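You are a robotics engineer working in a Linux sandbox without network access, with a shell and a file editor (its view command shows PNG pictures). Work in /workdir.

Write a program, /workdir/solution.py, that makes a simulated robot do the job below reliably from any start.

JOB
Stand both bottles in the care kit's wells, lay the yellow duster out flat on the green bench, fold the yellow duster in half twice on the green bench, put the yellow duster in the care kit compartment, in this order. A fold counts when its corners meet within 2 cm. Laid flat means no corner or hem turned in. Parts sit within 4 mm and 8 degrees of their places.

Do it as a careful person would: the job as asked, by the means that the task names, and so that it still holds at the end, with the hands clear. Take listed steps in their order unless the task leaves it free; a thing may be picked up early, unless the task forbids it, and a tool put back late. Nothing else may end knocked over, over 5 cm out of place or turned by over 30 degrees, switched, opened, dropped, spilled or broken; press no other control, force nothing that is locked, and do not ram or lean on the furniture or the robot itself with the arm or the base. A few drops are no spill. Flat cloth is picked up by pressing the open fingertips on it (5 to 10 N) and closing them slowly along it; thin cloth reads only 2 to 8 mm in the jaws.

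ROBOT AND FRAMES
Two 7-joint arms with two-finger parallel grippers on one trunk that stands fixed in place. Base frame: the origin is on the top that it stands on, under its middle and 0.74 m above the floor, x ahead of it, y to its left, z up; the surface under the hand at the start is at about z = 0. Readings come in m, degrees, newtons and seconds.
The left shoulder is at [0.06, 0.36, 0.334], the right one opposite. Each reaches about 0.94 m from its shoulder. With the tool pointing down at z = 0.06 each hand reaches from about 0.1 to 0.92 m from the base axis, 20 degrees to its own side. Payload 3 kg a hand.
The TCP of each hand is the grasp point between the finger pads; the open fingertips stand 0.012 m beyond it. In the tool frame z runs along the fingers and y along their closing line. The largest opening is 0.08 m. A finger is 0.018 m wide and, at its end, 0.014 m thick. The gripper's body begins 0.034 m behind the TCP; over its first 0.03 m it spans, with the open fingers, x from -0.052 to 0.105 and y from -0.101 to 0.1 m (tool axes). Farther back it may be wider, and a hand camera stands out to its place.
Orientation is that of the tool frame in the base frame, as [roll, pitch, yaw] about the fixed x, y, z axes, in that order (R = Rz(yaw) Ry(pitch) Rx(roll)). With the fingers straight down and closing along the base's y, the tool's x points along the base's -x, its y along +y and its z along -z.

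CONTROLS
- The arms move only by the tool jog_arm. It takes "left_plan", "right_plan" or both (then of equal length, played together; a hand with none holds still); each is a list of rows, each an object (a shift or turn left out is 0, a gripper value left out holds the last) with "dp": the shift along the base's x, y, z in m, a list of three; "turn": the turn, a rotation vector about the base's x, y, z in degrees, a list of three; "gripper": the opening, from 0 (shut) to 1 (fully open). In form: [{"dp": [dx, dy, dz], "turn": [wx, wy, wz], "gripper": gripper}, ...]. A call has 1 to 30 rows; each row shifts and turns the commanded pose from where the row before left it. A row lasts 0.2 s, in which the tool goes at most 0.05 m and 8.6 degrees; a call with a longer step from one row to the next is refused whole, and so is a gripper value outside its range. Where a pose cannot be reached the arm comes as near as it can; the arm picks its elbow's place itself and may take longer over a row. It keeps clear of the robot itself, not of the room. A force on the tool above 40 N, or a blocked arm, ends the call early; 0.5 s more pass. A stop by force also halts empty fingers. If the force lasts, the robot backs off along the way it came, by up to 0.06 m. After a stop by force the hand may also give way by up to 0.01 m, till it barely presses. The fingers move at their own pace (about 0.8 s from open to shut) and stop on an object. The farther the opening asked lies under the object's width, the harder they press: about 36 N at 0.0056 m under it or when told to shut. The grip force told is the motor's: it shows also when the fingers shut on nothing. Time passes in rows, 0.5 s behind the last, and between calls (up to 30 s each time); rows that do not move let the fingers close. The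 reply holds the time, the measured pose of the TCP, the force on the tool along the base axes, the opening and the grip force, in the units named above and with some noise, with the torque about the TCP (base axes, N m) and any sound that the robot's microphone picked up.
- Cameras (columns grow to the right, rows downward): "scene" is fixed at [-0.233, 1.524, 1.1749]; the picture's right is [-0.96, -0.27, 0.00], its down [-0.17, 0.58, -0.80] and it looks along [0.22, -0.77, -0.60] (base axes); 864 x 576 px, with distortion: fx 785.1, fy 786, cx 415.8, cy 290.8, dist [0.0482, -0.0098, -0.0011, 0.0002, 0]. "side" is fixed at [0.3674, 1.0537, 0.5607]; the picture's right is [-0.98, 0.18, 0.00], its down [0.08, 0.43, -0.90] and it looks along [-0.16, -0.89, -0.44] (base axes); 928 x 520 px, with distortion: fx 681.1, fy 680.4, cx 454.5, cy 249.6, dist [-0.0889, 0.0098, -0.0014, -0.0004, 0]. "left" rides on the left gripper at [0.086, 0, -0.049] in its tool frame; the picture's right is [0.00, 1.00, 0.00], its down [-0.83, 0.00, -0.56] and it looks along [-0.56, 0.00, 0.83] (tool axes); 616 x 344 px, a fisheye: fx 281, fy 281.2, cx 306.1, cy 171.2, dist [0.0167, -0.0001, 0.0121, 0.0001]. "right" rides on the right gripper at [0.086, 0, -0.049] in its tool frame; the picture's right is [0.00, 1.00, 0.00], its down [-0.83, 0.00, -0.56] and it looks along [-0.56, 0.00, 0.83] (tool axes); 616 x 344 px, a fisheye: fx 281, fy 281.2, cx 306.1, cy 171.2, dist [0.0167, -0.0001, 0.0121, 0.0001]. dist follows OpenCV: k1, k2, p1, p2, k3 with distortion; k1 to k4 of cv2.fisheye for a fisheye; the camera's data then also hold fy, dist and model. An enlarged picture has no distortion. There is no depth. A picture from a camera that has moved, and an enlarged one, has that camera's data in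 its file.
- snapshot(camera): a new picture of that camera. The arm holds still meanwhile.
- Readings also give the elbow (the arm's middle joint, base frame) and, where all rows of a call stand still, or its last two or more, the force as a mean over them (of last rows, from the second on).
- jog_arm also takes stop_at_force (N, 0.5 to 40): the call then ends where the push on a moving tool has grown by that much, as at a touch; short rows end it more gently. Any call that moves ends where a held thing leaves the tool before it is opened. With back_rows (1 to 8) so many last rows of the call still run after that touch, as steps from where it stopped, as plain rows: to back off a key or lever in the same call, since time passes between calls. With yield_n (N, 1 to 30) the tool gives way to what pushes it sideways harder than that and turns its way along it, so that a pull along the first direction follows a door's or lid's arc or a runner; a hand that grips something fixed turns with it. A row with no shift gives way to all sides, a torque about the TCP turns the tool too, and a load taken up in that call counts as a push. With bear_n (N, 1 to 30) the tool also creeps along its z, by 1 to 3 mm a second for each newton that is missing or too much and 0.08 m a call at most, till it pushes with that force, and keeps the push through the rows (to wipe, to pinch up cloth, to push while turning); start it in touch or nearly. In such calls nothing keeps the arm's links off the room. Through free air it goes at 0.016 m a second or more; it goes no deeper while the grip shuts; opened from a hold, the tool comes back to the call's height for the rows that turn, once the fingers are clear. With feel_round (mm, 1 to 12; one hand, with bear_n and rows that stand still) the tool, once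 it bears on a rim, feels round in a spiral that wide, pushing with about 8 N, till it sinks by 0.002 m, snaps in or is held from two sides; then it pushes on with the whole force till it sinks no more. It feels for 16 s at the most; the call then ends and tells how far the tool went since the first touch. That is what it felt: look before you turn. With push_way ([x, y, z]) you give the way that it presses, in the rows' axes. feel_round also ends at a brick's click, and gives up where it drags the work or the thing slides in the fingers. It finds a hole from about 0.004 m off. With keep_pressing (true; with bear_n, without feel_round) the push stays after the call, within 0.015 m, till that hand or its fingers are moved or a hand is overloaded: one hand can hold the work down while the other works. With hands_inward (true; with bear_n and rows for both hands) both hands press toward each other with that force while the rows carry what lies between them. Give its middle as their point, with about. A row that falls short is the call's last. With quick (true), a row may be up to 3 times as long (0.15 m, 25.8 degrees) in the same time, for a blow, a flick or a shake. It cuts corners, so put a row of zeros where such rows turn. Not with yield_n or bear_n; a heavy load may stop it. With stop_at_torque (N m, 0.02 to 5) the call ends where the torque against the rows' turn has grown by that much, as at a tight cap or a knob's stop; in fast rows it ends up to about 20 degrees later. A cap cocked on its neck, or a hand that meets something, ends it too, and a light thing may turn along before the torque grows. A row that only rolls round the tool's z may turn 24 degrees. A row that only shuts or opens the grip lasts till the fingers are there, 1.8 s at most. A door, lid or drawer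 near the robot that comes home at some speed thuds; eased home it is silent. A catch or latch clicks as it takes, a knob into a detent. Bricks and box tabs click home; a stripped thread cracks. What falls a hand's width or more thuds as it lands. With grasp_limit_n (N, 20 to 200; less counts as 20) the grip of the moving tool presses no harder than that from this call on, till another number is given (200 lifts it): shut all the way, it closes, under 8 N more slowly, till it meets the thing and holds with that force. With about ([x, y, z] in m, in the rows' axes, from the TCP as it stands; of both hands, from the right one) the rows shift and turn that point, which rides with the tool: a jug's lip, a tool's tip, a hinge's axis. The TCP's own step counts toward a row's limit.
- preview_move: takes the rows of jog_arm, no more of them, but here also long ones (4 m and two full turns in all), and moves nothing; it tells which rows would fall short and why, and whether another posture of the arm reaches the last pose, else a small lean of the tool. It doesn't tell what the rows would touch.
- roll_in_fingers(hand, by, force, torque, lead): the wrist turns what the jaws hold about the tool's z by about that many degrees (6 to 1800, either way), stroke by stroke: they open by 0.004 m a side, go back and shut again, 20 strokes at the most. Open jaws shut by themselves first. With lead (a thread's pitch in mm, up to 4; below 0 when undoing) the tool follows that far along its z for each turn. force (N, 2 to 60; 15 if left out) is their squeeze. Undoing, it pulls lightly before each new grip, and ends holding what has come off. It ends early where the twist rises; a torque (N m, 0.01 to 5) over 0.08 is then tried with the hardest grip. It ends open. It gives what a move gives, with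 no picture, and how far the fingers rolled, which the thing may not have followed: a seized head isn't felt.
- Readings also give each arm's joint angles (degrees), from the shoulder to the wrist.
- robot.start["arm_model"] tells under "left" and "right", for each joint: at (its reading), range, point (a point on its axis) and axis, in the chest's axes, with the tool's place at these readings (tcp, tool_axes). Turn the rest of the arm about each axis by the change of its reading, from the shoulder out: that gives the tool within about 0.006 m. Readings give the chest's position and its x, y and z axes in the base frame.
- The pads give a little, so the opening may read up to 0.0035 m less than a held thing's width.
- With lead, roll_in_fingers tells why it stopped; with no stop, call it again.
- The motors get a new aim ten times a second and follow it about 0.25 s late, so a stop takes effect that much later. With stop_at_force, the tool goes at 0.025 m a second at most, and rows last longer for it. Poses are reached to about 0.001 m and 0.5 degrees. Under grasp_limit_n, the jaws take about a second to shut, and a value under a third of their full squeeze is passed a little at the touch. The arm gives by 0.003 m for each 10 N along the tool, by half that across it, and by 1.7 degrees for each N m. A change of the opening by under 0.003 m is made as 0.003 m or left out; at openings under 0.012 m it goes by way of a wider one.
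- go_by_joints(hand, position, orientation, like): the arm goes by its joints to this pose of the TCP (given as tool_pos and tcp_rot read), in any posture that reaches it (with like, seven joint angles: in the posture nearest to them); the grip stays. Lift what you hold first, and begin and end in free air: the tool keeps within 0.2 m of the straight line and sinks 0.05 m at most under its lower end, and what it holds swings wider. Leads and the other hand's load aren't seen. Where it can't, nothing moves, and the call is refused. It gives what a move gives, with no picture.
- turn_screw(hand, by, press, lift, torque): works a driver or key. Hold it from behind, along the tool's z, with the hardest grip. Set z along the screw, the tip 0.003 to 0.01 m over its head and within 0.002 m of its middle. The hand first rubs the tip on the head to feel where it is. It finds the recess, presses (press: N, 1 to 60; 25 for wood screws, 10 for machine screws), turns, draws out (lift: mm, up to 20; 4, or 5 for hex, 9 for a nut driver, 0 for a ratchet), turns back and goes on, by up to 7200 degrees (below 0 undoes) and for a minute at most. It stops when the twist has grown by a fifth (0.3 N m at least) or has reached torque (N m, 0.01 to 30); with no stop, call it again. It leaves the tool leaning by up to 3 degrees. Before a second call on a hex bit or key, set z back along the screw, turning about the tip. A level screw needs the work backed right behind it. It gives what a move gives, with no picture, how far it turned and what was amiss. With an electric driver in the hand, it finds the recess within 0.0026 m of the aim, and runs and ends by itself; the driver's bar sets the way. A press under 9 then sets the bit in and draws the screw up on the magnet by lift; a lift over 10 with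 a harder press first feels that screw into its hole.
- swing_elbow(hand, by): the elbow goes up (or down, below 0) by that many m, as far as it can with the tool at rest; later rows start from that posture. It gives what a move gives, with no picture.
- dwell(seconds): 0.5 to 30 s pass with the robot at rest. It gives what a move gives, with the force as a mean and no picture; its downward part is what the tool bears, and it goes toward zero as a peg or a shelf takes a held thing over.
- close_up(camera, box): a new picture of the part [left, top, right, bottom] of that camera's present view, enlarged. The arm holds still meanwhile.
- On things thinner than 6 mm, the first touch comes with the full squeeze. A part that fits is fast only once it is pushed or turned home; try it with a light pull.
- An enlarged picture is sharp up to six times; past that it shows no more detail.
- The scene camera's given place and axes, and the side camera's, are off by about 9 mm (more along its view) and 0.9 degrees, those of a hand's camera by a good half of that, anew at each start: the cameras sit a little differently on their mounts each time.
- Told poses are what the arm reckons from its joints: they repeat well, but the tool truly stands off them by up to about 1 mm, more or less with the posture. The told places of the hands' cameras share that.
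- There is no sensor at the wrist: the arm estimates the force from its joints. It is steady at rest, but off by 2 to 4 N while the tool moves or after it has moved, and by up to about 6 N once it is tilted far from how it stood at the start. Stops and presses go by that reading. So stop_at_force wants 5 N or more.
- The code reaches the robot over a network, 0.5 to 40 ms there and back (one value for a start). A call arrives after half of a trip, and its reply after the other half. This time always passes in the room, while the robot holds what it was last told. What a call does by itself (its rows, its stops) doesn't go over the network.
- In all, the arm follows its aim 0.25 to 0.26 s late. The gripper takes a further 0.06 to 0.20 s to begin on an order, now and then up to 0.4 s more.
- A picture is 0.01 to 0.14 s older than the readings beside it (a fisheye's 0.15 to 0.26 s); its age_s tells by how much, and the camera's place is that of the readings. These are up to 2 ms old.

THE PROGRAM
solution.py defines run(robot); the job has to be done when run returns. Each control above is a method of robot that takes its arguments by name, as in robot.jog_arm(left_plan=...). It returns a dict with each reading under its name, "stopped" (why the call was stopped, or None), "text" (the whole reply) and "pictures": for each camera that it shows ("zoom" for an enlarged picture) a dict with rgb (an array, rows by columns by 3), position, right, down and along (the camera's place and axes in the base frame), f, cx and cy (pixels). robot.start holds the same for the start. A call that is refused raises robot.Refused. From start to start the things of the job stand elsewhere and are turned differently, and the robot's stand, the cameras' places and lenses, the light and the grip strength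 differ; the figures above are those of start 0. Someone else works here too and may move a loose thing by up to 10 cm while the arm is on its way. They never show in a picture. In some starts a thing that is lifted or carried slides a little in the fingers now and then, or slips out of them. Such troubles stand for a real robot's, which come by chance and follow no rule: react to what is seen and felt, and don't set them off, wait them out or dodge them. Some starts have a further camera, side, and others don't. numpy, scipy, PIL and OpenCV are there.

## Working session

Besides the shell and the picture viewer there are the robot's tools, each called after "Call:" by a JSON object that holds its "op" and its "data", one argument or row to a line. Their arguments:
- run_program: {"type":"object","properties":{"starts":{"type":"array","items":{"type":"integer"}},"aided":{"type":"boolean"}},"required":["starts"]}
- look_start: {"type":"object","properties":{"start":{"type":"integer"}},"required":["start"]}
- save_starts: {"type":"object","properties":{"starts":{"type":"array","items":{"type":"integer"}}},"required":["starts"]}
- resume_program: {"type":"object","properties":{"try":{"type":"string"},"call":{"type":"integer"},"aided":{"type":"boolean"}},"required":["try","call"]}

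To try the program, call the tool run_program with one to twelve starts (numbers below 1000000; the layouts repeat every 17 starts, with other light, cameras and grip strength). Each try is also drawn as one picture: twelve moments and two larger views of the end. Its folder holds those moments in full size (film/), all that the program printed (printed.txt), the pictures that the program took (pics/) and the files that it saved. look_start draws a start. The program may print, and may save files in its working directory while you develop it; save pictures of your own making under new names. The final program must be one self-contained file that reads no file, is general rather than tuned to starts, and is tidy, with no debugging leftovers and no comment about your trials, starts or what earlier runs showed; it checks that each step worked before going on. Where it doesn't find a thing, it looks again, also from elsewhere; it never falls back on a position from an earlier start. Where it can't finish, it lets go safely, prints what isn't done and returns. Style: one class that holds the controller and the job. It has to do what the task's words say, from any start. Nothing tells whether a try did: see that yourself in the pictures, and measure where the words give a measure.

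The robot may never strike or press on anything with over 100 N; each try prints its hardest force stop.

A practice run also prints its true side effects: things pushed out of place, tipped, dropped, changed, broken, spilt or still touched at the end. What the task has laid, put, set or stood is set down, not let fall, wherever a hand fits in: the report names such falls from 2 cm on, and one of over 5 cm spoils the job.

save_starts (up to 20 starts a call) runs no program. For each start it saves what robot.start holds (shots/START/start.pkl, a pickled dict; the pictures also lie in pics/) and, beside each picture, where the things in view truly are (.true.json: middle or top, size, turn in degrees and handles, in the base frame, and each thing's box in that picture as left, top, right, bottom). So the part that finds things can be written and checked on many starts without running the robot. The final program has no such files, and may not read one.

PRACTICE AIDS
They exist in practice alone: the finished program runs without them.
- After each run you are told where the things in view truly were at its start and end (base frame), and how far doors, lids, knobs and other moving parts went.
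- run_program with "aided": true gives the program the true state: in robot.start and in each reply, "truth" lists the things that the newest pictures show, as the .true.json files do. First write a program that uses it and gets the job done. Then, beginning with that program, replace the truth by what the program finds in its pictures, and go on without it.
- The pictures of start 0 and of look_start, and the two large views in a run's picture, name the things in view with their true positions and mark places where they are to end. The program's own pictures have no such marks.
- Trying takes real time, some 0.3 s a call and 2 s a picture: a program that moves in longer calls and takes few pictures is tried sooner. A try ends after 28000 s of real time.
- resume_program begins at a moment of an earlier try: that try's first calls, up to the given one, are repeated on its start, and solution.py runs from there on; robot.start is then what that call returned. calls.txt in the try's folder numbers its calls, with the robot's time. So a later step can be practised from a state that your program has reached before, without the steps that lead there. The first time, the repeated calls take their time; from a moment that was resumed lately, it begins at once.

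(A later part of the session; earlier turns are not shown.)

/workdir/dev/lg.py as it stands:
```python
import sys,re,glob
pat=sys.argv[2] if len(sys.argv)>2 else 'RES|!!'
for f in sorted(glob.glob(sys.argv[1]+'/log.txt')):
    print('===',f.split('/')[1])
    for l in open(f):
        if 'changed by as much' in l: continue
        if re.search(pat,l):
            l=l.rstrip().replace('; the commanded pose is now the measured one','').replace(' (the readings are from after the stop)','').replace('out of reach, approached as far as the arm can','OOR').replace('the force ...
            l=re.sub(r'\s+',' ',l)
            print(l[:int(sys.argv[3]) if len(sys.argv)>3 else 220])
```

```bash
cd /workdir && ls runs | tail -14 && wc -l src/*.py && python3 dev/lg.py 'runs/073_start*' 'RES|!!' 200 | head -300
```

```text
071_start13
072_start13
073_start100
073_start101
073_start102
073_start103
073_start104
073_start105
073_start106
073_start107
073_start108
073_start109
073_start110
073_start111
    64 src/00_head.py
   211 src/10_math.py
   359 src/20_motion.py
   319 src/30_seeing.py
   120 src/40_bottles.py
    99 src/50_duster.py
   351 src/60_cloth.py
   107 src/70_fold.py
   138 src/80_stow.py
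    20 src/90_job.py
  1788 total
=== 073_start100
RES MOVED yellow oil bottle [0.265, -0.374, 0.049] [0.431, -0.277, 0.087] 1
RES kit [ 0.435 -0.181 -95.4 ]
RES MOVED yellow oil bottle [0.431, -0.277, 0.087] [0.38, -0.276, 0.087] 1
RES MOVED yellow oil bottle [0.38, -0.276, 0.087] [0.38, -0.276, 0.054] 1
RES first yellow oil bottle 0.0003999999999999976 [ 0.378 -0.276 0.132 0. 40. 0. 0. ]
RES check yellow oil bottle [-0.001 0. ]
RES MOVED white polish bottle [0.501, -0.388, 0.057] [0.511, -0.284, 0.095] 0
RES kit [ 0.435 -0.181 -95.24 ]
RES MOVED white polish bottle [0.511, -0.284, 0.095] [0.476, -0.284, 0.094] 0
RES MOVED white polish bottle [0.476, -0.284, 0.094] [0.476, -0.284, 0.062] 0
RES first white polish bottle 0.00019999999999999185 [ 0.472 -0.284 0.147 0. 0. 0. 0. ]
RES check white polish bottle [ 0. -0.]
RES note 1 hang 1.7 0.209 0.19 call 42 rt 155
RES pinch 0 {'left': (0.0029, 10.0, ([ 0.397, 0.468, -55.133, 20. , 0.05 ]))}
RES note 2 hem 8.8 0.356 0.33 call 54 rt 246
RES pinch 0 {'left': (0.0014, 38.2, ([ 0.328, 0.302, -72.323, 20. , 0.044])), 'right': (0.0048, 5.6, ([ 0.432, 0.028, 98.748, 0. , 0.05 ]))}
RES stretch 0.293 0.311 [-0.3, -0.3, -0.6] [-0.5, 0.1, -0.4]
RES shake 0
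RES land True 3.9 [0.0012, 0.0048]
RES note 3 hem 10.4 0.45 0.42 call 80 rt 397
RES pinch 0 {'right': (0.0026, 9.4, ([ 0.464, 0.149, 145.987, 0. , 0.044])), 'left': (0.0043, 11.1, ([ 0.297, 0.317, -8.548, 32. , 0.05 ]))}
RES stretch 0.237 0.287 [-1.3, -2.0, -0.4] [1.2, 3.3, -0.8]
RES shake 1
RES land True 3.7 [0.0043, 0.0026]
RES note 4 hem 8.3 0.661 0.61 call 107 rt 579
 !! row 2 (left hand): F> 40 N [] q=[37.5, 14.3, 1.3, 162.6, 2.9, 22.8, 1.5] [43.1, 34.5, 0.9, 124.3, -1.3, 21.0, -38.4]
RES pinch 0 {'left': (0.0024, 37.7, ([ 0.273, 0.187, -34.226, 20. , 0.044])), 'right': (0.0029, 38.1, ([ 0.456, 0.024, 83.315, 0. , 0.05 ]))}
RES stretch 0.246 0.259 [0.4, -4.4, -1.5] [-0.8, 3.4, -0.5]
RES shake 2
RES land True 3.6 [0.0019, 0.0029]
RES note 5 hang 4.1 0.975 0.9 call 131 rt 722
RES pinch 0 {'left': (0.0022, 37.3, ([ 0.265, 0.298, -33.148, 32. , 0.05 ]))}
RES note 6 tips 5.1 0.374 0.35 call 144 rt 789
RES pinch 0 {'right': (0.0115, 37.2, ([ 0.418, 0.041, 81.012, 0. , 0.05 ])), 'left': (0.0029, 5.5, ([ 0.439, 0.356, -51.874, 20. , 0.05 ]))}
RES stretch 0.316 0.416 [1.8, -1.7, -0.1] [-0.7, 3.5, -0.9]
RES note 7 corners 6.5 0.555 0.51 call 160 rt 910
RES pinch 0 {'right': (0.0029, 10.1, ([ 0.342, 0.179, 41.639, 0. , 0.044])), 'left': (0.0036, 9.3, ([ 0.533, 0.331, 0.098, 10. , 0.044]))}
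RES pinch 1 {'left': (0.0026, 37.6, ([ 0.533, 0.331, 0.098, 10. , 0.037]))}
RES stretch 0.244 0.273 [-2.6, -5.0, -0.7] [1.6, 4.0, -0.9]
RES shake 0
RES land True 3.8 [0.0026, 0.0029]
RES note 8 corners 8.2 0.726 0.67 call 189 rt 1127
RES pinch 0 {'right': (0.0029, 6.8, ([ 0.258, 0.11 , -15.372, 10. , 0.044])), 'left': (0.0029, 7.5, ([ 0.523, 0.049, -11.962, 20. , 0.044]))}
RES stretch 0.272 0.294 [-0.9, -2.1, -0.6] [0.9, 2.7, -0.6]
RES shake 1
RES land True 3.7 [0.0029, 0.0029]
RES note 9 fold1 10.8 1.084 1.0 call 210 rt 1234
RES fold1 [0.39 0.14] [0. 1.] curling [[0.169 0.134]
RES refused it found no way there; nothing moved right [ 0.25 0.267 0.1 -25.418 0. 0. 0.044] [ 73.173 35.86 0.001 102.993 0.003 41.141 98.586] [0.0, -10.7, -1.1, 133.9, -0.4, 66.7, -0.8]
 !! None ["right hand OOR: row 1 (row 1: the arm would meet the robot's body; short by 0.021 m and 0.0 degrees)"] q=[25.8, 24.0, -0.2, 128.2, 0.4, 43.0, -0.3] [53.2, 40.0, 21.8, 102.1, -21.2, 42.0, 11
 !! None ["right hand OOR: row 1 (row 1: the arm would meet the robot's body; short by 0.004 m and 0.0 degrees)"] q=[25.9, 29.7, -0.1, 130.4, 0.1, 29.8, 0.3] [53.3, 40.1, 21.7, 102.1, -21.2, 41.9, 111
RES pinch 0 {'left': (0.0029, 7.4, ([ 0.498, 0.148, -25.418, 10. , 0.044])), 'right': (0.0, 29.0, ([ 0.25 , 0.267, -25.418, 0. , 0.044]))}
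 !! None ["right hand OOR: row 1 (row 1: the arm would meet the robot's body; short by 0.027 m and 0.0 degrees)"] q=[25.9, 29.7, -0.2, 130.6, 0.0, 29.1, 0.5] [53.4, 40.2, 21.6, 102.1, -21.2, 41.8, 111
 !! None ["right hand OOR: row 1 (row 1: the arm would meet the robot's body; short by 0.028 m and 0.0 degrees)"] q=[25.9, 29.7, -0.2, 130.6, 0.0, 29.1, 0.5] [53.4, 40.2, 21.6, 102.1, -21.2, 41.8, 111
 !! None ["right hand OOR: row 1 (row 1: the arm would meet the robot's body; short by 0.005 m and 0.0 degrees)"] q=[25.9, 29.7, -0.2, 130.6, 0.0, 29.1, 0.5] [53.4, 40.2, 21.6, 102.1, -21.2, 41.8, 111
RES pinch 1 {'right': (0.0, 29.4, ([ 0.25 , 0.267, -25.418, 0. , 0.051]))}
 !! None ["right hand OOR: row 1 (row 1: the arm would meet the robot's body; short by 0.026 m and 0.0 degrees)"] q=[25.9, 29.7, -0.2, 130.6, 0.0, 29.1, 0.5] [53.1, 40.4, 21.8, 101.8, -20.8, 42.0, 111
 !! None ["right hand OOR: row 1 (row 1: the arm would meet the robot's body; short by 0.028 m and 0.0 degrees)"] q=[25.9, 29.7, -0.2, 130.6, 0.0, 29.1, 0.5] [53.1, 40.3, 21.8, 102.0, -20.8, 41.9, 111
 !! None ["right hand OOR: row 1 (row 1: the arm would meet the robot's body; short by 0.005 m and 0.0 degrees)"] q=[25.9, 29.7, -0.2, 130.6, 0.0, 29.1, 0.5] [53.1, 40.3, 21.8, 102.0, -20.8, 41.9, 111
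RES pinch 2 {'right': (0.0, 29.6, ([ 0.25 , 0.267, -25.418, 0. , 0.058]))}
RES refused it found no way there; nothing moved left [ 0.5 0.37 0.3 0. 10. 0. 0.08] [ -1.234 -10.639 -0. 133.769 -0.24 66.862 -1.12 ] [25.2, 18.5, -3.6, 131.1, 26.6, 44.8, -24.8]
RES RESULT F1 d01 d23 d12 d30 d02 d13 [310. 313. 315. 309. 442. 440.] [0.315 0.318] 0.98
RES note 10 F1 0 1.088 1.0 call 237 rt 1335
RES note 11 fold1 10.7 1.085 1.0 call 243 rt 1346
RES fold1 [0.39 0.14] [0. 1.] curling [[0.166 0.132]
RES refused it found no way there; nothing moved right [ 0.249 0.263 0.1 -25.915 0. 0. 0.044] [ 73.164 35.388 0. 103.842 0.003 40.764 99.074] [0.3, -10.5, -1.5, 133.6, -0.4, 66.9, -1.0]
 !! None ["right hand OOR: row 1 (row 1: the arm would meet the robot's body; short by 0.018 m and 0.0 degrees)"] q=[26.0, 24.1, 0.4, 128.1, 0.0, 42.9, 0.4] [53.1, 39.8, 21.7, 102.9, -21.1, 41.3, 112.
 !! None ["right hand OOR: row 1 (row 1: the arm would meet the robot's body; short by 0.005 m and 0.0 degrees)"] q=[25.9, 29.8, 0.4, 130.3, -0.2, 29.8, 0.6] [53.1, 39.8, 21.7, 102.9, -21.1, 41.3, 112
RES pinch 0 {'left': (0.0029, 7.3, ([ 0.497, 0.143, -25.915, 10. , 0.044])), 'right': (0.0, 29.4, ([ 0.249, 0.263, -25.915, 0. , 0.044]))}
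 !! None ["right hand OOR: row 1 (row 1: the arm would meet the robot's body; short by 0.026 m and 0.0 degrees)"] q=[26.0, 29.8, 0.2, 130.4, -0.4, 29.5, 0.7] [54.5, 39.6, 20.1, 102.8, -19.6, 41.0, 111
 !! None ["right hand OOR: row 1 (row 1: the arm would meet the robot's body; short by 0.027 m and 0.0 degrees)"] q=[26.0, 29.8, 0.2, 130.4, -0.4, 29.5, 0.7] [54.5, 39.6, 20.1, 102.8, -19.6, 41.0, 111
 !! None ["right hand OOR: row 1 (row 1: the arm would meet the robot's body; short by 0.005 m and 0.0 degrees)"] q=[26.0, 29.8, 0.2, 130.4, -0.4, 29.5, 0.7] [54.5, 39.6, 20.1, 102.8, -19.6, 41.0, 111
RES pinch 1 {'right': (0.0, 28.9, ([ 0.249, 0.263, -25.915, 0. , 0.051]))}
 !! None ["right hand OOR: row 1 (row 1: the arm would meet the robot's body; short by 0.026 m and 0.0 degrees)"] q=[26.0, 29.8, 0.2, 130.4, -0.4, 29.5, 0.7] [54.5, 39.6, 20.1, 102.8, -19.6, 41.0, 111
 !! None ["right hand OOR: row 1 (row 1: the arm would meet the robot's body; short by 0.027 m and 0.0 degrees)"] q=[26.0, 29.8, 0.2, 130.4, -0.4, 29.5, 0.7] [54.5, 39.6, 20.1, 102.8, -19.6, 41.0, 111
 !! None ["right hand OOR: row 1 (row 1: the arm would meet the robot's body; short by 0.005 m and 0.0 degrees)"] q=[26.0, 29.8, 0.2, 130.4, -0.4, 29.5, 0.7] [54.5, 39.6, 20.1, 102.8, -19.6, 41.0, 111
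RES pinch 2 {'right': (0.0, 29.4, ([ 0.249, 0.263, -25.915, 0. , 0.058]))}
RES refused it found no way there; nothing moved left [ 0.5 0.37 0.3 0. 10. 0. 0.08] [ -1.234 -10.639 -0. 133.769 -0.24 66.862 -1.12 ] [23.7, 18.7, -1.6, 130.8, 25.1, 44.9, -23.9]
 !! row 7 (left hand): the arm was blocked (arm near the other arm) [] q=[14.5, -9.4, -12.8, 136.1, 0.2, 62.9, -1.2] [92.4, 37.7, -21.0, 102.8, 18.9, 42.8, 87.1]
RES RESULT F1 d01 d23 d12 d30 d02 d13 [312. 313. 316. 276. 430. 430.] [0.313 0.321] 0.93
RES note 12 F1 0 1.037 0.95 call 270 rt 1434
RES note 13 tug 3.9 1.036 0.95 call 279 rt 1455
RES note 14 fold1 7.6 1.097 1.0 call 289 rt 1478
RES fold1 [0.39 0.14] [0. 1.] curling [[0.169 0.082]
RES pinch 0 {'left': (0.0029, 7.3, ([ 0.499, 0.12 , -21.252, 10. , 0.044])), 'right': (0.0024, 38.3, ([ 0.241, 0.221, -21.252, 0. , 0.044]))}
RES stretch 0.277 0.28 [-2.5, -0.1, -0.9] [2.6, 0.2, -1.8]
RES RESULT F1 d01 d23 d12 d30 d02 d13 [314. 319. 6. 3. 319. 314.] [0.162 0.322] 0.95
RES note 15 F1 0 0.553 0.5 call 310 rt 1617
RES note 16 fold2 7.9 0.553 0.5 call 310 rt 1617
RES pinch 0 {'left': (0.0043, 4.1, ([ 0.521, 0.187, -89.825, -17.995, 0.06 ])), 'right': (0.0034, 37.8, ([ 0.522, 0.07 , 88.825, -17.995, 0.06 ]))}
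RES RESULT F2 d01 d23 d12 d30 d02 d13 [70. 73. 7. 8. 76. 69.] [0.161 0.168] 0.96
RES note 17 F2 0 0.287 0.27 call 329 rt 1742
RES wipe 1.3 [0.348 0.082] [-1. 0.009]
RES wipe 1.5 [0.348 0.175] [-1. 0.009]
RES RESULT F2 d01 d23 d12 d30 d02 d13 [ 8. 35. 6. 37. 3. 33.] [0.161 0.162] 0.96
RES note 18 F2 0 0.277 0.27 call 347 rt 1841
RES wipe 1.5 [0.279 0.101] [-0.711 -0.703]
RES RESULT F2 d01 d23 d12 d30 d02 d13 [ 8. 34. 6. 35. 4. 32.] [0.161 0.162] 0.95
RES note 19 F2 0 0.276 0.26 call 358 rt 1891
RES wipe 1.1 [0.301 0.045] [-1. 0.009]
RES wipe 1.0 [0.305 0.138] [-1. 0.009]
RES RESULT F2 d01 d23 d12 d30 d02 d13 [ 9. 32. 6. 34. 4. 30.] [0.162 0.163] 0.95
RES note 20 F2 0 0.278 0.26 call 376 rt 1953
RES wipe 1.7 [0.232 0.063] [-0.726 -0.687]
RES RESULT F2 d01 d23 d12 d30 d02 d13 [ 8. 33. 5. 35. 4. 30.] [0.161 0.163] 0.95
RES note 21 F2 0 0.277 0.26 call 387 rt 2004
RES wipe 1.0 [0.246 0.001] [-1. 0.009]
RES wipe 1.3 [0.252 0.094] [-1. 0.009]
RES RESULT F2 d01 d23 d12 d30 d02 d13 [ 9. 32. 6. 35. 4. 29.] [0.162 0.164] 0.95
RES note 22 F2 0 0.28 0.26 call 405 rt 2088
RES wipe 2.3 [0.177 0.018] [-0.732 -0.681]
RES RESULT F2 d01 d23 d12 d30 d02 d13 [ 8. 32. 5. 35. 5. 30.] [0.162 0.164] 0.94
RES note 23 F2 0 0.28 0.26 call 414 rt 2128
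RES note 24 hang 2.6 0.279 0.26 call 422 rt 2142
RES pinch 0 {'left': (0.0065, 26.7, ([ 0.232, 0.073, 8.625, 20. , 0.05 ]))}
RES note 25 hang 1.9 0.271 0.25 call 434 rt 2241
RES pinch 0 {'left': (0.0036, 9.4, ([ 0.418, 0.209, -99.458, 20. , 0.05 ]))}
=== 073_start101
RES MOVED yellow oil bottle [0.525, -0.327, 0.049] [0.412, -0.318, 0.087] 1
RES kit [ 0.28 -0.379 58.22 ]
RES MOVED yellow oil bottle [0.412, -0.318, 0.087] [0.372, -0.318, 0.087] 1
RES MOVED yellow oil bottle [0.372, -0.318, 0.087] [0.372, -0.318, 0.079] 1
RES first yellow oil bottle 0.02439999999999999 [ 0.373 -0.319 0.132 0. 10. 0. 0. ]
 !! row 2 (right hand): it sank and bears again, or is held from two sides ['the right tool went since the first touch: [0.0013, -0.0011, -0.0245]'] q=[2.5, -10.6, -3.6, 133.6, -0.8, 67.0, -0.4] [5.9,
RES MOVED yellow oil bottle [0.372, -0.318, 0.079] [0.374, -0.319, 0.054] 1
RES felt yellow oil bottle -0.0003000000000000086 [ 0.003 -0.001]
RES check yellow oil bottle [ 0. -0.]
RES MOVED white polish bottle [0.627, -0.386, 0.057] [0.357, -0.251, 0.095] 1
RES MOVED white polish bottle [0.357, -0.251, 0.095] [0.294, -0.22, 0.095] 1
RES kit [ 0.279 -0.379 58.4 ]
RES MOVED white polish bottle [0.294, -0.22, 0.095] [0.293, -0.271, 0.095] 1
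RES MOVED white polish bottle [0.293, -0.271, 0.095] [0.293, -0.271, 0.086] 1
RES first white polish bottle 0.024800000000000003 [ 0.291 -0.269 0.147 90. 40. 0. 0. ]
 !! row 2 (right hand): it sank and bears again, or is held from two sides ['the right tool went since the first touch: [0.0014, 0.0018, -0.0243]'] q=[2.5, -10.5, -3.6, 133.6, -0.8, 67.0, -0.5] [22.1,
RES MOVED white polish bottle [0.293, -0.271, 0.086] [0.294, -0.27, 0.062] 2
RES MOVED yellow oil bottle [0.373, -0.319, 0.054] [0.376, -0.322, 0.054] 0
RES felt white polish bottle 0.00019999999999999185 [0.003 0.001]
RES check white polish bottle [ 0.003 -0.002]
RES note 1 hang 2.5 0.163 0.16 call 45 rt 178
RES pinch 0 {'left': (0.0042, 35.8, ([ 0.335, 0.423, -83.933, -20. , 0.05 ]))}
RES note 2 hem 5.5 0.333 0.3 call 58 rt 267
RES pinch 0 {'left': (0.004, 8.9, ([ 0.348, 0.131, -102.967, 20. , 0.044])), 'right': (0.0042, 8.0, ([ 0.391, -0.097, 62.808, 10. , 0.05 ]))}
RES pinch 1 {'left': (0.0036, 5.1, ([ 0.348, 0.131, -102.967, 20. , 0.037]))}
RES pinch 2 {'left': (0.0032, 7.7, ([ 0.348, 0.131, -102.967, 20. , 0.03 ]))}
RES stretch 0.231 0.259 [0.9, -2.1, -0.6] [-1.5, 2.4, 0.1]
RES shake 0
RES land True 3.7 [0.0023, 0.0042]
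RES note 3 hang 2.2 0.383 0.36 call 95 rt 561
RES pinch 0 {'left': (0.005, 8.6, ([ 0.329, 0.122, 45.87 , 20. , 0.05 ]))}
RES note 4 hang 0.6 0.382 0.35 call 110 rt 679
RES pinch 0 {'left': (0.0027, 5.3, ([ 0.311, 0.021, -10.158, 10. , 0.05 ]))}
RES note 5 tips 3.7 0.341 0.31 call 123 rt 770
RES pinch 0 {'right': (0.0023, 35.7, ([ 0.421, -0.074, 78.314, 10. , 0.05 ])), 'left': (0.0036, 36.6, ([ 0.479, 0.216, -64.693, 10. , 0.05 ]))}
RES stretch 0.296 0.347 [2.6, -3.8, 0.0] [-2.4, 6.1, -1.0]
RES note 6 hem 6.2 0.51 0.47 call 141 rt 902
 !! None ['left hand OOR: row 2 (row 2: the arm would meet the other arm; short by 0.019 m and 2.0 degrees)'] q=[45.7, 17.1, 5.3, 148.8, 6.2, 20.8, 23.2] [31.7, 34.4, 1.7, 121.3, -2.4, 24.5, 14.3]
 !! None ['left hand OOR: row 2 (row 2: the arm would meet the other arm; short by 0.003 m and 0.0 degrees)'] q=[45.7, 18.2, 5.3, 148.2, 6.1, 20.9, 23.2] [31.7, 34.4, 1.6, 121.4, -2.4, 24.4, 14.3]
RES pinch 0 {'left': (0.0, 28.1, ([ 0.313, 0.039, -21.63 , 10. , 0.044])), 'right': (0.0042, 35.9, ([ 0.532, -0.047, 21.123, 0. , 0.05 ]))}
 !! None ['left hand OOR: row 1 (row 1: the arm would meet the other arm; short by 0.011 m and 0.0 degrees)'] q=[33.0, 19.0, 15.8, 148.0, -4.6, 21.1, 30.9] [31.8, 36.0, 1.7, 120.6, -2.5, 23.6, 14.3]
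 !! None ['left hand OOR: row 1 (row 1: the arm would meet the other arm; short by 0.014 m and 2.0 degrees)'] q=[33.0, 19.0, 15.8, 148.0, -4.6, 21.1, 30.9] [31.8, 36.0, 1.7, 120.6, -2.5, 23.6, 14.3]
 !! None ['left hand OOR: row 1 (row 1: the arm would meet the other arm; short by 0.004 m and 0.0 degrees)'] q=[33.0, 19.0, 15.8, 148.0, -4.6, 21.1, 30.9] [31.8, 36.0, 1.7, 120.6, -2.5, 23.6, 14.3]
RES pinch 1 {'left': (0.0, 27.4, ([ 0.313, 0.039, -21.63 , 10. , 0.051]))}
 !! None ['left hand OOR: row 1 (row 1: the arm would meet the other arm; short by 0.011 m and 0.0 degrees)'] q=[33.0, 19.0, 15.8, 148.1, -4.6, 21.1, 30.9] [31.8, 36.0, 1.7, 120.6, -2.5, 23.6, 14.3]
 !! None ['left hand OOR: row 1 (row 1: the arm would meet the other arm; short by 0.014 m and 2.0 degrees)'] q=[33.0, 19.0, 15.8, 148.1, -4.6, 21.1, 30.9] [31.8, 36.0, 1.7, 120.6, -2.5, 23.6, 14.3]
 !! None ['left hand OOR: row 1 (row 1: the arm would meet the other arm; short by 0.004 m and 0.0 degrees)'] q=[33.0, 19.0, 15.8, 148.1, -4.6, 21.1, 30.9] [31.8, 36.0, 1.7, 120.6, -2.5, 23.6, 14.3]
RES pinch 2 {'left': (0.0, 27.0, ([ 0.313, 0.039, -21.63 , 10. , 0.058]))}
RES note 7 corners 7.2 0.525 0.48 call 166 rt 1072
RES pinch 0 {'right': (0.0023, 35.9, ([ 0.333, -0.005, 68.729, 10. , 0.044])), 'left': (0.0036, 36.1, ([ 0.47 , 0.202, -122.491, -20. , 0.044]))}
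RES pinch 1 {'left': (0.0038, 36.2, ([ 0.47 , 0.202, -122.491, -20. , 0.037]))}
RES pinch 2 {'left': (0.0042, 12.3, ([ 0.47 , 0.202, -122.491, -20. , 0.03 ]))}
RES stretch 0.248 0.278 [1.9, -1.9, 0.5] [-1.0, 1.6, 0.7]
RES shake 1
RES land True 3.6 [0.004, 0.0023]
RES note 8 corners 4.8 0.623 0.57 call 202 rt 1297
RES pinch 0 {'left': (0.0029, 4.2, ([ 0.504, 0.006, -156.757, 0. , 0.044])), 'right': (0.0034, 7.3, ([ 0.277, -0.084, 2.677, 20. , 0.044]))}
RES stretch 0.244 0.307 [-2.2, -2.5, 0.2] [-0.5, 4.5, -2.2]
RES shake 2
RES land True 3.8 [0.0029, 0.0025]
RES note 9 tug 2.8 0.985 0.9 call 226 rt 1427
RES note 10 tug 2.0 1.039 0.95 call 239 rt 1457
RES note 11 corners 9.4 1.033 0.94 call 253 rt 1494
RES pinch 0 {'right': (0.0029, 6.5, ([ 0.278, 0.149, -3.311, 0. , 0.044])), 'left': (0.0023, 35.3, ([ 0.573, 0.138, -2.103, 0. , 0.044]))}
RES stretch 0.296 0.298 [1.1, -4.0, 0.6] [2.4, 2.8, -0.5]
RES shake 0
RES land True 4.1 [0.0023, 0.0029]
RES note 12 fold1 5.6 1.059 0.96 call 273 rt 1644
RES fold1 [0.39 0.02] [0. 1.] curling [[ 0.436 -0.208]
RES pinch 0 {'left': (0.0027, 5.0, ([ 0.427, 0.12 , 64.188, 20. , 0.044])), 'right': (0.0038, 4.3, ([ 0.306, -0.131, 64.188, 20. , 0.044]))}
RES stretch 0.279 0.283 [-0.9, 1.4, -1.8] [0.0, 2.1, 0.0]
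RES RESULT F1 d01 d23 d12 d30 d02 d13 [ 7. 14. 313. 312. 313. 312.] [0.16 0.318] 0.97
RES note 13 F1 0 0.548 0.5 call 293 rt 1794
RES note 14 fold2 4.3 0.548 0.5 call 293 rt 1794
RES pinch 0 {'left': (0.0032, 35.7, ([ 0.521, 0.071, -91.119, -17.995, 0.06 ])), 'right': (0.0034, 31.5, ([ 0.516, -0.043, 87.842, -17.995, 0.06 ]))}
RES RESULT F2 d01 d23 d12 d30 d02 d13 [12. 14. 98. 93. 94. 96.] [0.159 0.161] 0.96
RES note 15 F2 0 0.273 0.26 call 309 rt 1899
RES wipe 0.9 [ 0.344 -0.022] [-1. 0.029]
RES wipe 1.2 [0.348 0.068] [-1. 0.029]
RES RESULT F2 d01 d23 d12 d30 d02 d13 [22. 8. 23. 10. 8. 22.] [0.162 0.162] 0.97
RES note 16 F2 0 0.282 0.26 call 327 rt 1973
RES wipe 0.8 [ 0.276 -0.002] [-0.735 -0.678]
RES RESULT F2 d01 d23 d12 d30 d02 d13 [26. 8. 27. 10. 7. 25.] [0.162 0.167] 0.94
RES note 17 F2 0 0.283 0.26 call 336 rt 2012
RES wipe 1.2 [ 0.301 -0.059] [-1. 0.029]
RES wipe 1.1 [0.308 0.038] [-1. 0.029]
RES RESULT F2 d01 d23 d12 d30 d02 d13 [17. 8. 16. 10. 5. 18.] [0.164 0.166] 0.94
RES note 18 F2 0 0.285 0.27 call 354 rt 2088
RES wipe 1.0 [ 0.233 -0.039] [-0.743 -0.67 ]
RES RESULT F2 d01 d23 d12 d30 d02 d13 [16. 7. 15. 9. 5. 18.] [0.163 0.169] 0.94
RES note 19 F2 0 0.287 0.27 call 363 rt 2123
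RES overhang 0.185 0.294
RES entry 171.7 [ 0.318 -0.454]
RES note 20 drag 24.9 0.287 0.27 call 366 rt 2131
RES RESULT F2 d01 d23 d12 d30 d02 d13 [16. 7. 15. 9. 5. 18.] [0.163 0.168] 0.95
RES note 21 F2 0 0.287 0.27 call 369 rt 2138
RES overhang 0.185 0.294
RES entry 171.5 [ 0.318 -0.454]
RES note 22 drag 24.9 0.287 0.27 call 372 rt 2145
RES RESULT F2 d01 d23 d12 d30 d02 d13 [16. 7. 15. 9. 5. 18.] [0.163 0.17 ] 0.94
RES note 23 F2 0 0.288 0.27 call 375 rt 2152
RES overhang 0.183 0.293
RES entry 171.4 [ 0.319 -0.454]
RES note 24 drag 24.9 0.288 0.27 call 378 rt 2159
RES RESULT F2 d01 d23 d12 d30 d02 d13 [16. 7. 15. 9. 5. 18.] [0.163 0.167] 0.95
RES note 25 F2 0 0.287 0.27 call 381 rt 2165
RES overhang 0.183 0.293
RES note 26 drag 24.9 0.287 0.27 call 384 rt 2172
RES RESULT F2 d01 d23 d12 d30 d02 d13 [16. 7. 15. 9. 5. 18.] [0.163 0.169] 0.94
RES note 27 F2 0 0.288 0.27 call 387 rt 2178
RES overhang 0.182 0.292
RES note 28 drag 24.9 0.288 0.27 call 390 rt 2186
RES RESULT F2 d01 d23 d12 d30 d02 d13 [16. 7. 15. 9. 5. 18.] [0.162 0.169] 0.94
RES note 29 F2 0 0.287 0.27 call 393 rt 2197
RES overhang 0.184 0.293
RES note 30 drag 24.9 0.287 0.27 call 396 rt 2206
RES RESULT F2 d01 d23 d12 d30 d02 d13 [16. 7. 15. 9. 5. 18.] [0.164 0.168] 0.94
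RES note 31 F2 0 0.287 0.27 call 399 rt 2219
RES overhang 0.182 0.291
RES note 32 drag 24.9 0.287 0.27 call 402 rt 2229
RES RESULT F2 d01 d23 d12 d30 d02 d13 [16. 7. 15. 9. 5. 18.] [0.163 0.168] 0.94
RES note 33 F2 0 0.288 0.27 call 405 rt 2238
RES overhang 0.185 0.294
RES note 34 drag 24.9 0.288 0.27 call 408 rt 2247
RES RESULT F2 d01 d23 d12 d30 d02 d13 [16. 7. 15. 9. 5. 18.] [0.164 0.169] 0.94
RES note 35 F2 0 0.288 0.27 call 411 rt 2256
RES note 36 hang 1.7 0.288 0.27 call 419 rt 2275
RES pinch 0 {'left': (0.004, 9.0, ([ 0.292, 0.015, 43.567, 20. , 0.05 ]))}
=== 073_start102
RES MOVED yellow oil bottle [0.651, -0.307, 0.05] [0.488, -0.449, 0.088] 1
RES kit [ 0.359 -0.443 7.46 ]
RES MOVED yellow oil bottle [0.488, -0.449, 0.088] [0.464, -0.478, 0.087] 1
RES MOVED yellow oil bottle [0.464, -0.478, 0.087] [0.465, -0.479, 0.054] 0
RES first yellow oil bottle -0.0005000000000000004 [ 0.465 -0.478 0.132 50. -30. 0. 0. ]
RES check yellow oil bottle [-0.001 -0. ]
RES MOVED white polish bottle [0.6, -0.466, 0.057] [0.485, -0.372, 0.095] 1
RES kit [ 0.358 -0.44 7.42 ]
RES MOVED white polish bottle [0.485, -0.372, 0.095] [0.451, -0.382, 0.095] 1
RES MOVED white polish bottle [0.451, -0.382, 0.095] [0.452, -0.382, 0.062] 1
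RES first white polish bottle -0.0003000000000000086 [ 0.451 -0.381 0.147 20. 0. 0. 0. ]
RES check white polish bottle [-0.001 -0.001]
RES note 1 hang 4.0 0.148 0.15 call 43 rt 165
RES pinch 0 {'left': (0.0049, 3.5, ([ 0.285, 0.357, -68.659, 32. , 0.05 ]))}
RES note 2 hang 1.6 0.286 0.27 call 58 rt 277
RES pinch 0 {'left': (0.0027, 21.8, ([ 0.368, 0.144, -41.34 , 10. , 0.05 ]))}
RES note 3 hem 6.7 0.316 0.3 call 71 rt 363
RES pinch 0 {'left': (0.0, 17.5, ([ 0.396, 0.201, -82.284, 20. , 0.044])), 'right': (0.003, 21.7, ([ 0.425, -0.077, 60.934, 10. , 0.05 ]))}
RES pinch 1 {'left': (0.003, 3.1, ([ 0.396, 0.201, -82.284, 20. , 0.051]))}
 !! row 3 (left hand): the held thing left the tool [] q=[24.8, 0.9, 1.5, 156.8, -18.0, 29.1, -39.9] [34.5, 10.2, 2.9, 144.7, -0.9, 24.9, -22.6]
RES note 4 hang 1.3 0.303 0.29 call 91 rt 500
RES pinch 0 {'left': (0.0038, 2.8, ([ 0.4 , 0.156, -44.9 , 10. , 0.05 ]))}
RES note 5 hang 1.3 0.421 0.39 call 105 rt 578
RES pinch 0 {'left': (0.0027, 22.5, ([ 0.421, 0.194, -40.139, 10. , 0.05 ]))}
RES note 6 hang 1.5 0.326 0.31 call 118 rt 675
RES pinch 0 {'left': (0.0042, 5.7, ([ 0.345, 0.188, -42.938, 20. , 0.05 ]))}
RES note 7 hem 6.2 0.509 0.47 call 134 rt 773
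RES pinch 0 {'right': (0.0122, 21.2, ([ 0.422, -0.108, 102.448, 10. , 0.044])), 'left': (0.0, 16.8, ([ 0.33 , 0.183, -48.035, 20. , 0.05 ]))}
RES pinch 1 {'right': (0.008, 19.4, ([ 0.422, -0.108, 102.448, 10. , 0.037])), 'left': (0.0, 16.7, ([ 0.33 , 0.183, -48.035, 20. , 0.057]))}
 !! row 5 (left hand): F> 40 N [] q=[32.2, 18.1, 0.9, 154.1, -11.2, 27.3, -4.0] [42.0, 24.7, -6.6, 142.6, -20.6, 17.7, -46.8]
RES pinch 2 {'right': (0.0042, 21.9, ([ 0.422, -0.108, 102.448, 10. , 0.03 ])), 'left': (0.0, 0.0, ([ 0.33 , 0.183, -48.035, 20. , 0.064]))}
RES note 8 hang 1.7 0.499 0.46 call 161 rt 966
RES pinch 0 {'left': (0.0019, 1.9, ([ 0.384, 0.171, -73.9 , 20. , 0.05 ]))}
 !! row 3 (left hand): the held thing left the tool [] q=[28.2, 3.2, 2.6, 155.5, -14.2, 29.5, -30.2] [-1.0, -10.6, -0.2, 133.8, -0.1, 66.8, -1.3]
RES note 9 hem 6.6 0.5 0.46 call 173 rt 1031
RES pinch 0 {'left': (0.0, 17.2, ([ 0.316, 0.127, -50.016, 20. , 0.044])), 'right': (0.0049, 21.5, ([ 0.44 , -0.101, -5.966, 10. , 0.05 ]))}
RES pinch 1 {'left': (0.0038, 3.2, ([ 0.316, 0.127, -50.016, 20. , 0.051]))}
RES pinch 2 {'left': (0.0, 17.2, ([ 0.316, 0.127, -50.016, 20. , 0.044]))}
RES note 10 hang 1.7 0.479 0.45 call 202 rt 1199
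RES pinch 0 {'left': (0.003, 6.2, ([ 0.381, 0.163, -74.62 , 20. , 0.05 ]))}
RES note 11 tips 4.2 0.394 0.37 call 215 rt 1283
RES pinch 0 {'right': (0.0053, 15.8, ([ 0.419, -0.089, 85.338, 10. , 0.05 ])), 'left': (0.0027, 5.8, ([ 0.41 , 0.22 , -95.605, 20. , 0.05 ]))}
RES stretch 0.309 0.397 [0.1, -6.3, -0.3] [-1.6, 4.7, -0.7]
RES note 12 hem 6.0 0.535 0.5 call 231 rt 1378
RES pinch 0 {'right': (0.003, 5.7, ([ 0.348, -0.014, 53.279, 10. , 0.044])), 'left': (0.0023, 22.2, ([ 0.496, 0.217, -65.94 , 10. , 0.05 ]))}
RES stretch 0.275 0.283 [-0.6, -3.4, -0.6] [0.0, 3.5, -1.2]
RES shake 0
RES land True 3.7 [0.0023, 0.0027]
RES note 13 fold1 6.5 1.068 0.97 call 252 rt 1468
RES fold1 [0.39 0.03] [0. 1.] curling [[ 0.558 -0.162]
RES pinch 0 {'left': (0.0027, 21.6, ([ 0.423, 0.144, -92.854, 10. , 0.044])), 'right': (0.003, 2.1, ([ 0.409, -0.128, 87.146, 10. , 0.044]))}
RES stretch 0.273 0.289 [-4.9, -1.0, -0.1] [4.7, 1.0, -0.8]Traceback (most recent call last):
  File "/workdir/dev/lg.py", line 10, in <module>
    print(l[:int(sys.argv[3]) if len(sys.argv)>3 else 220])
    ~~~~~^^^^^^^^^^^^^^^^^^^^^^^^^^^^^^^^^^^^^^^^^^^^^^^^^^
BrokenPipeError: [Errno 32] Broken pipe
```

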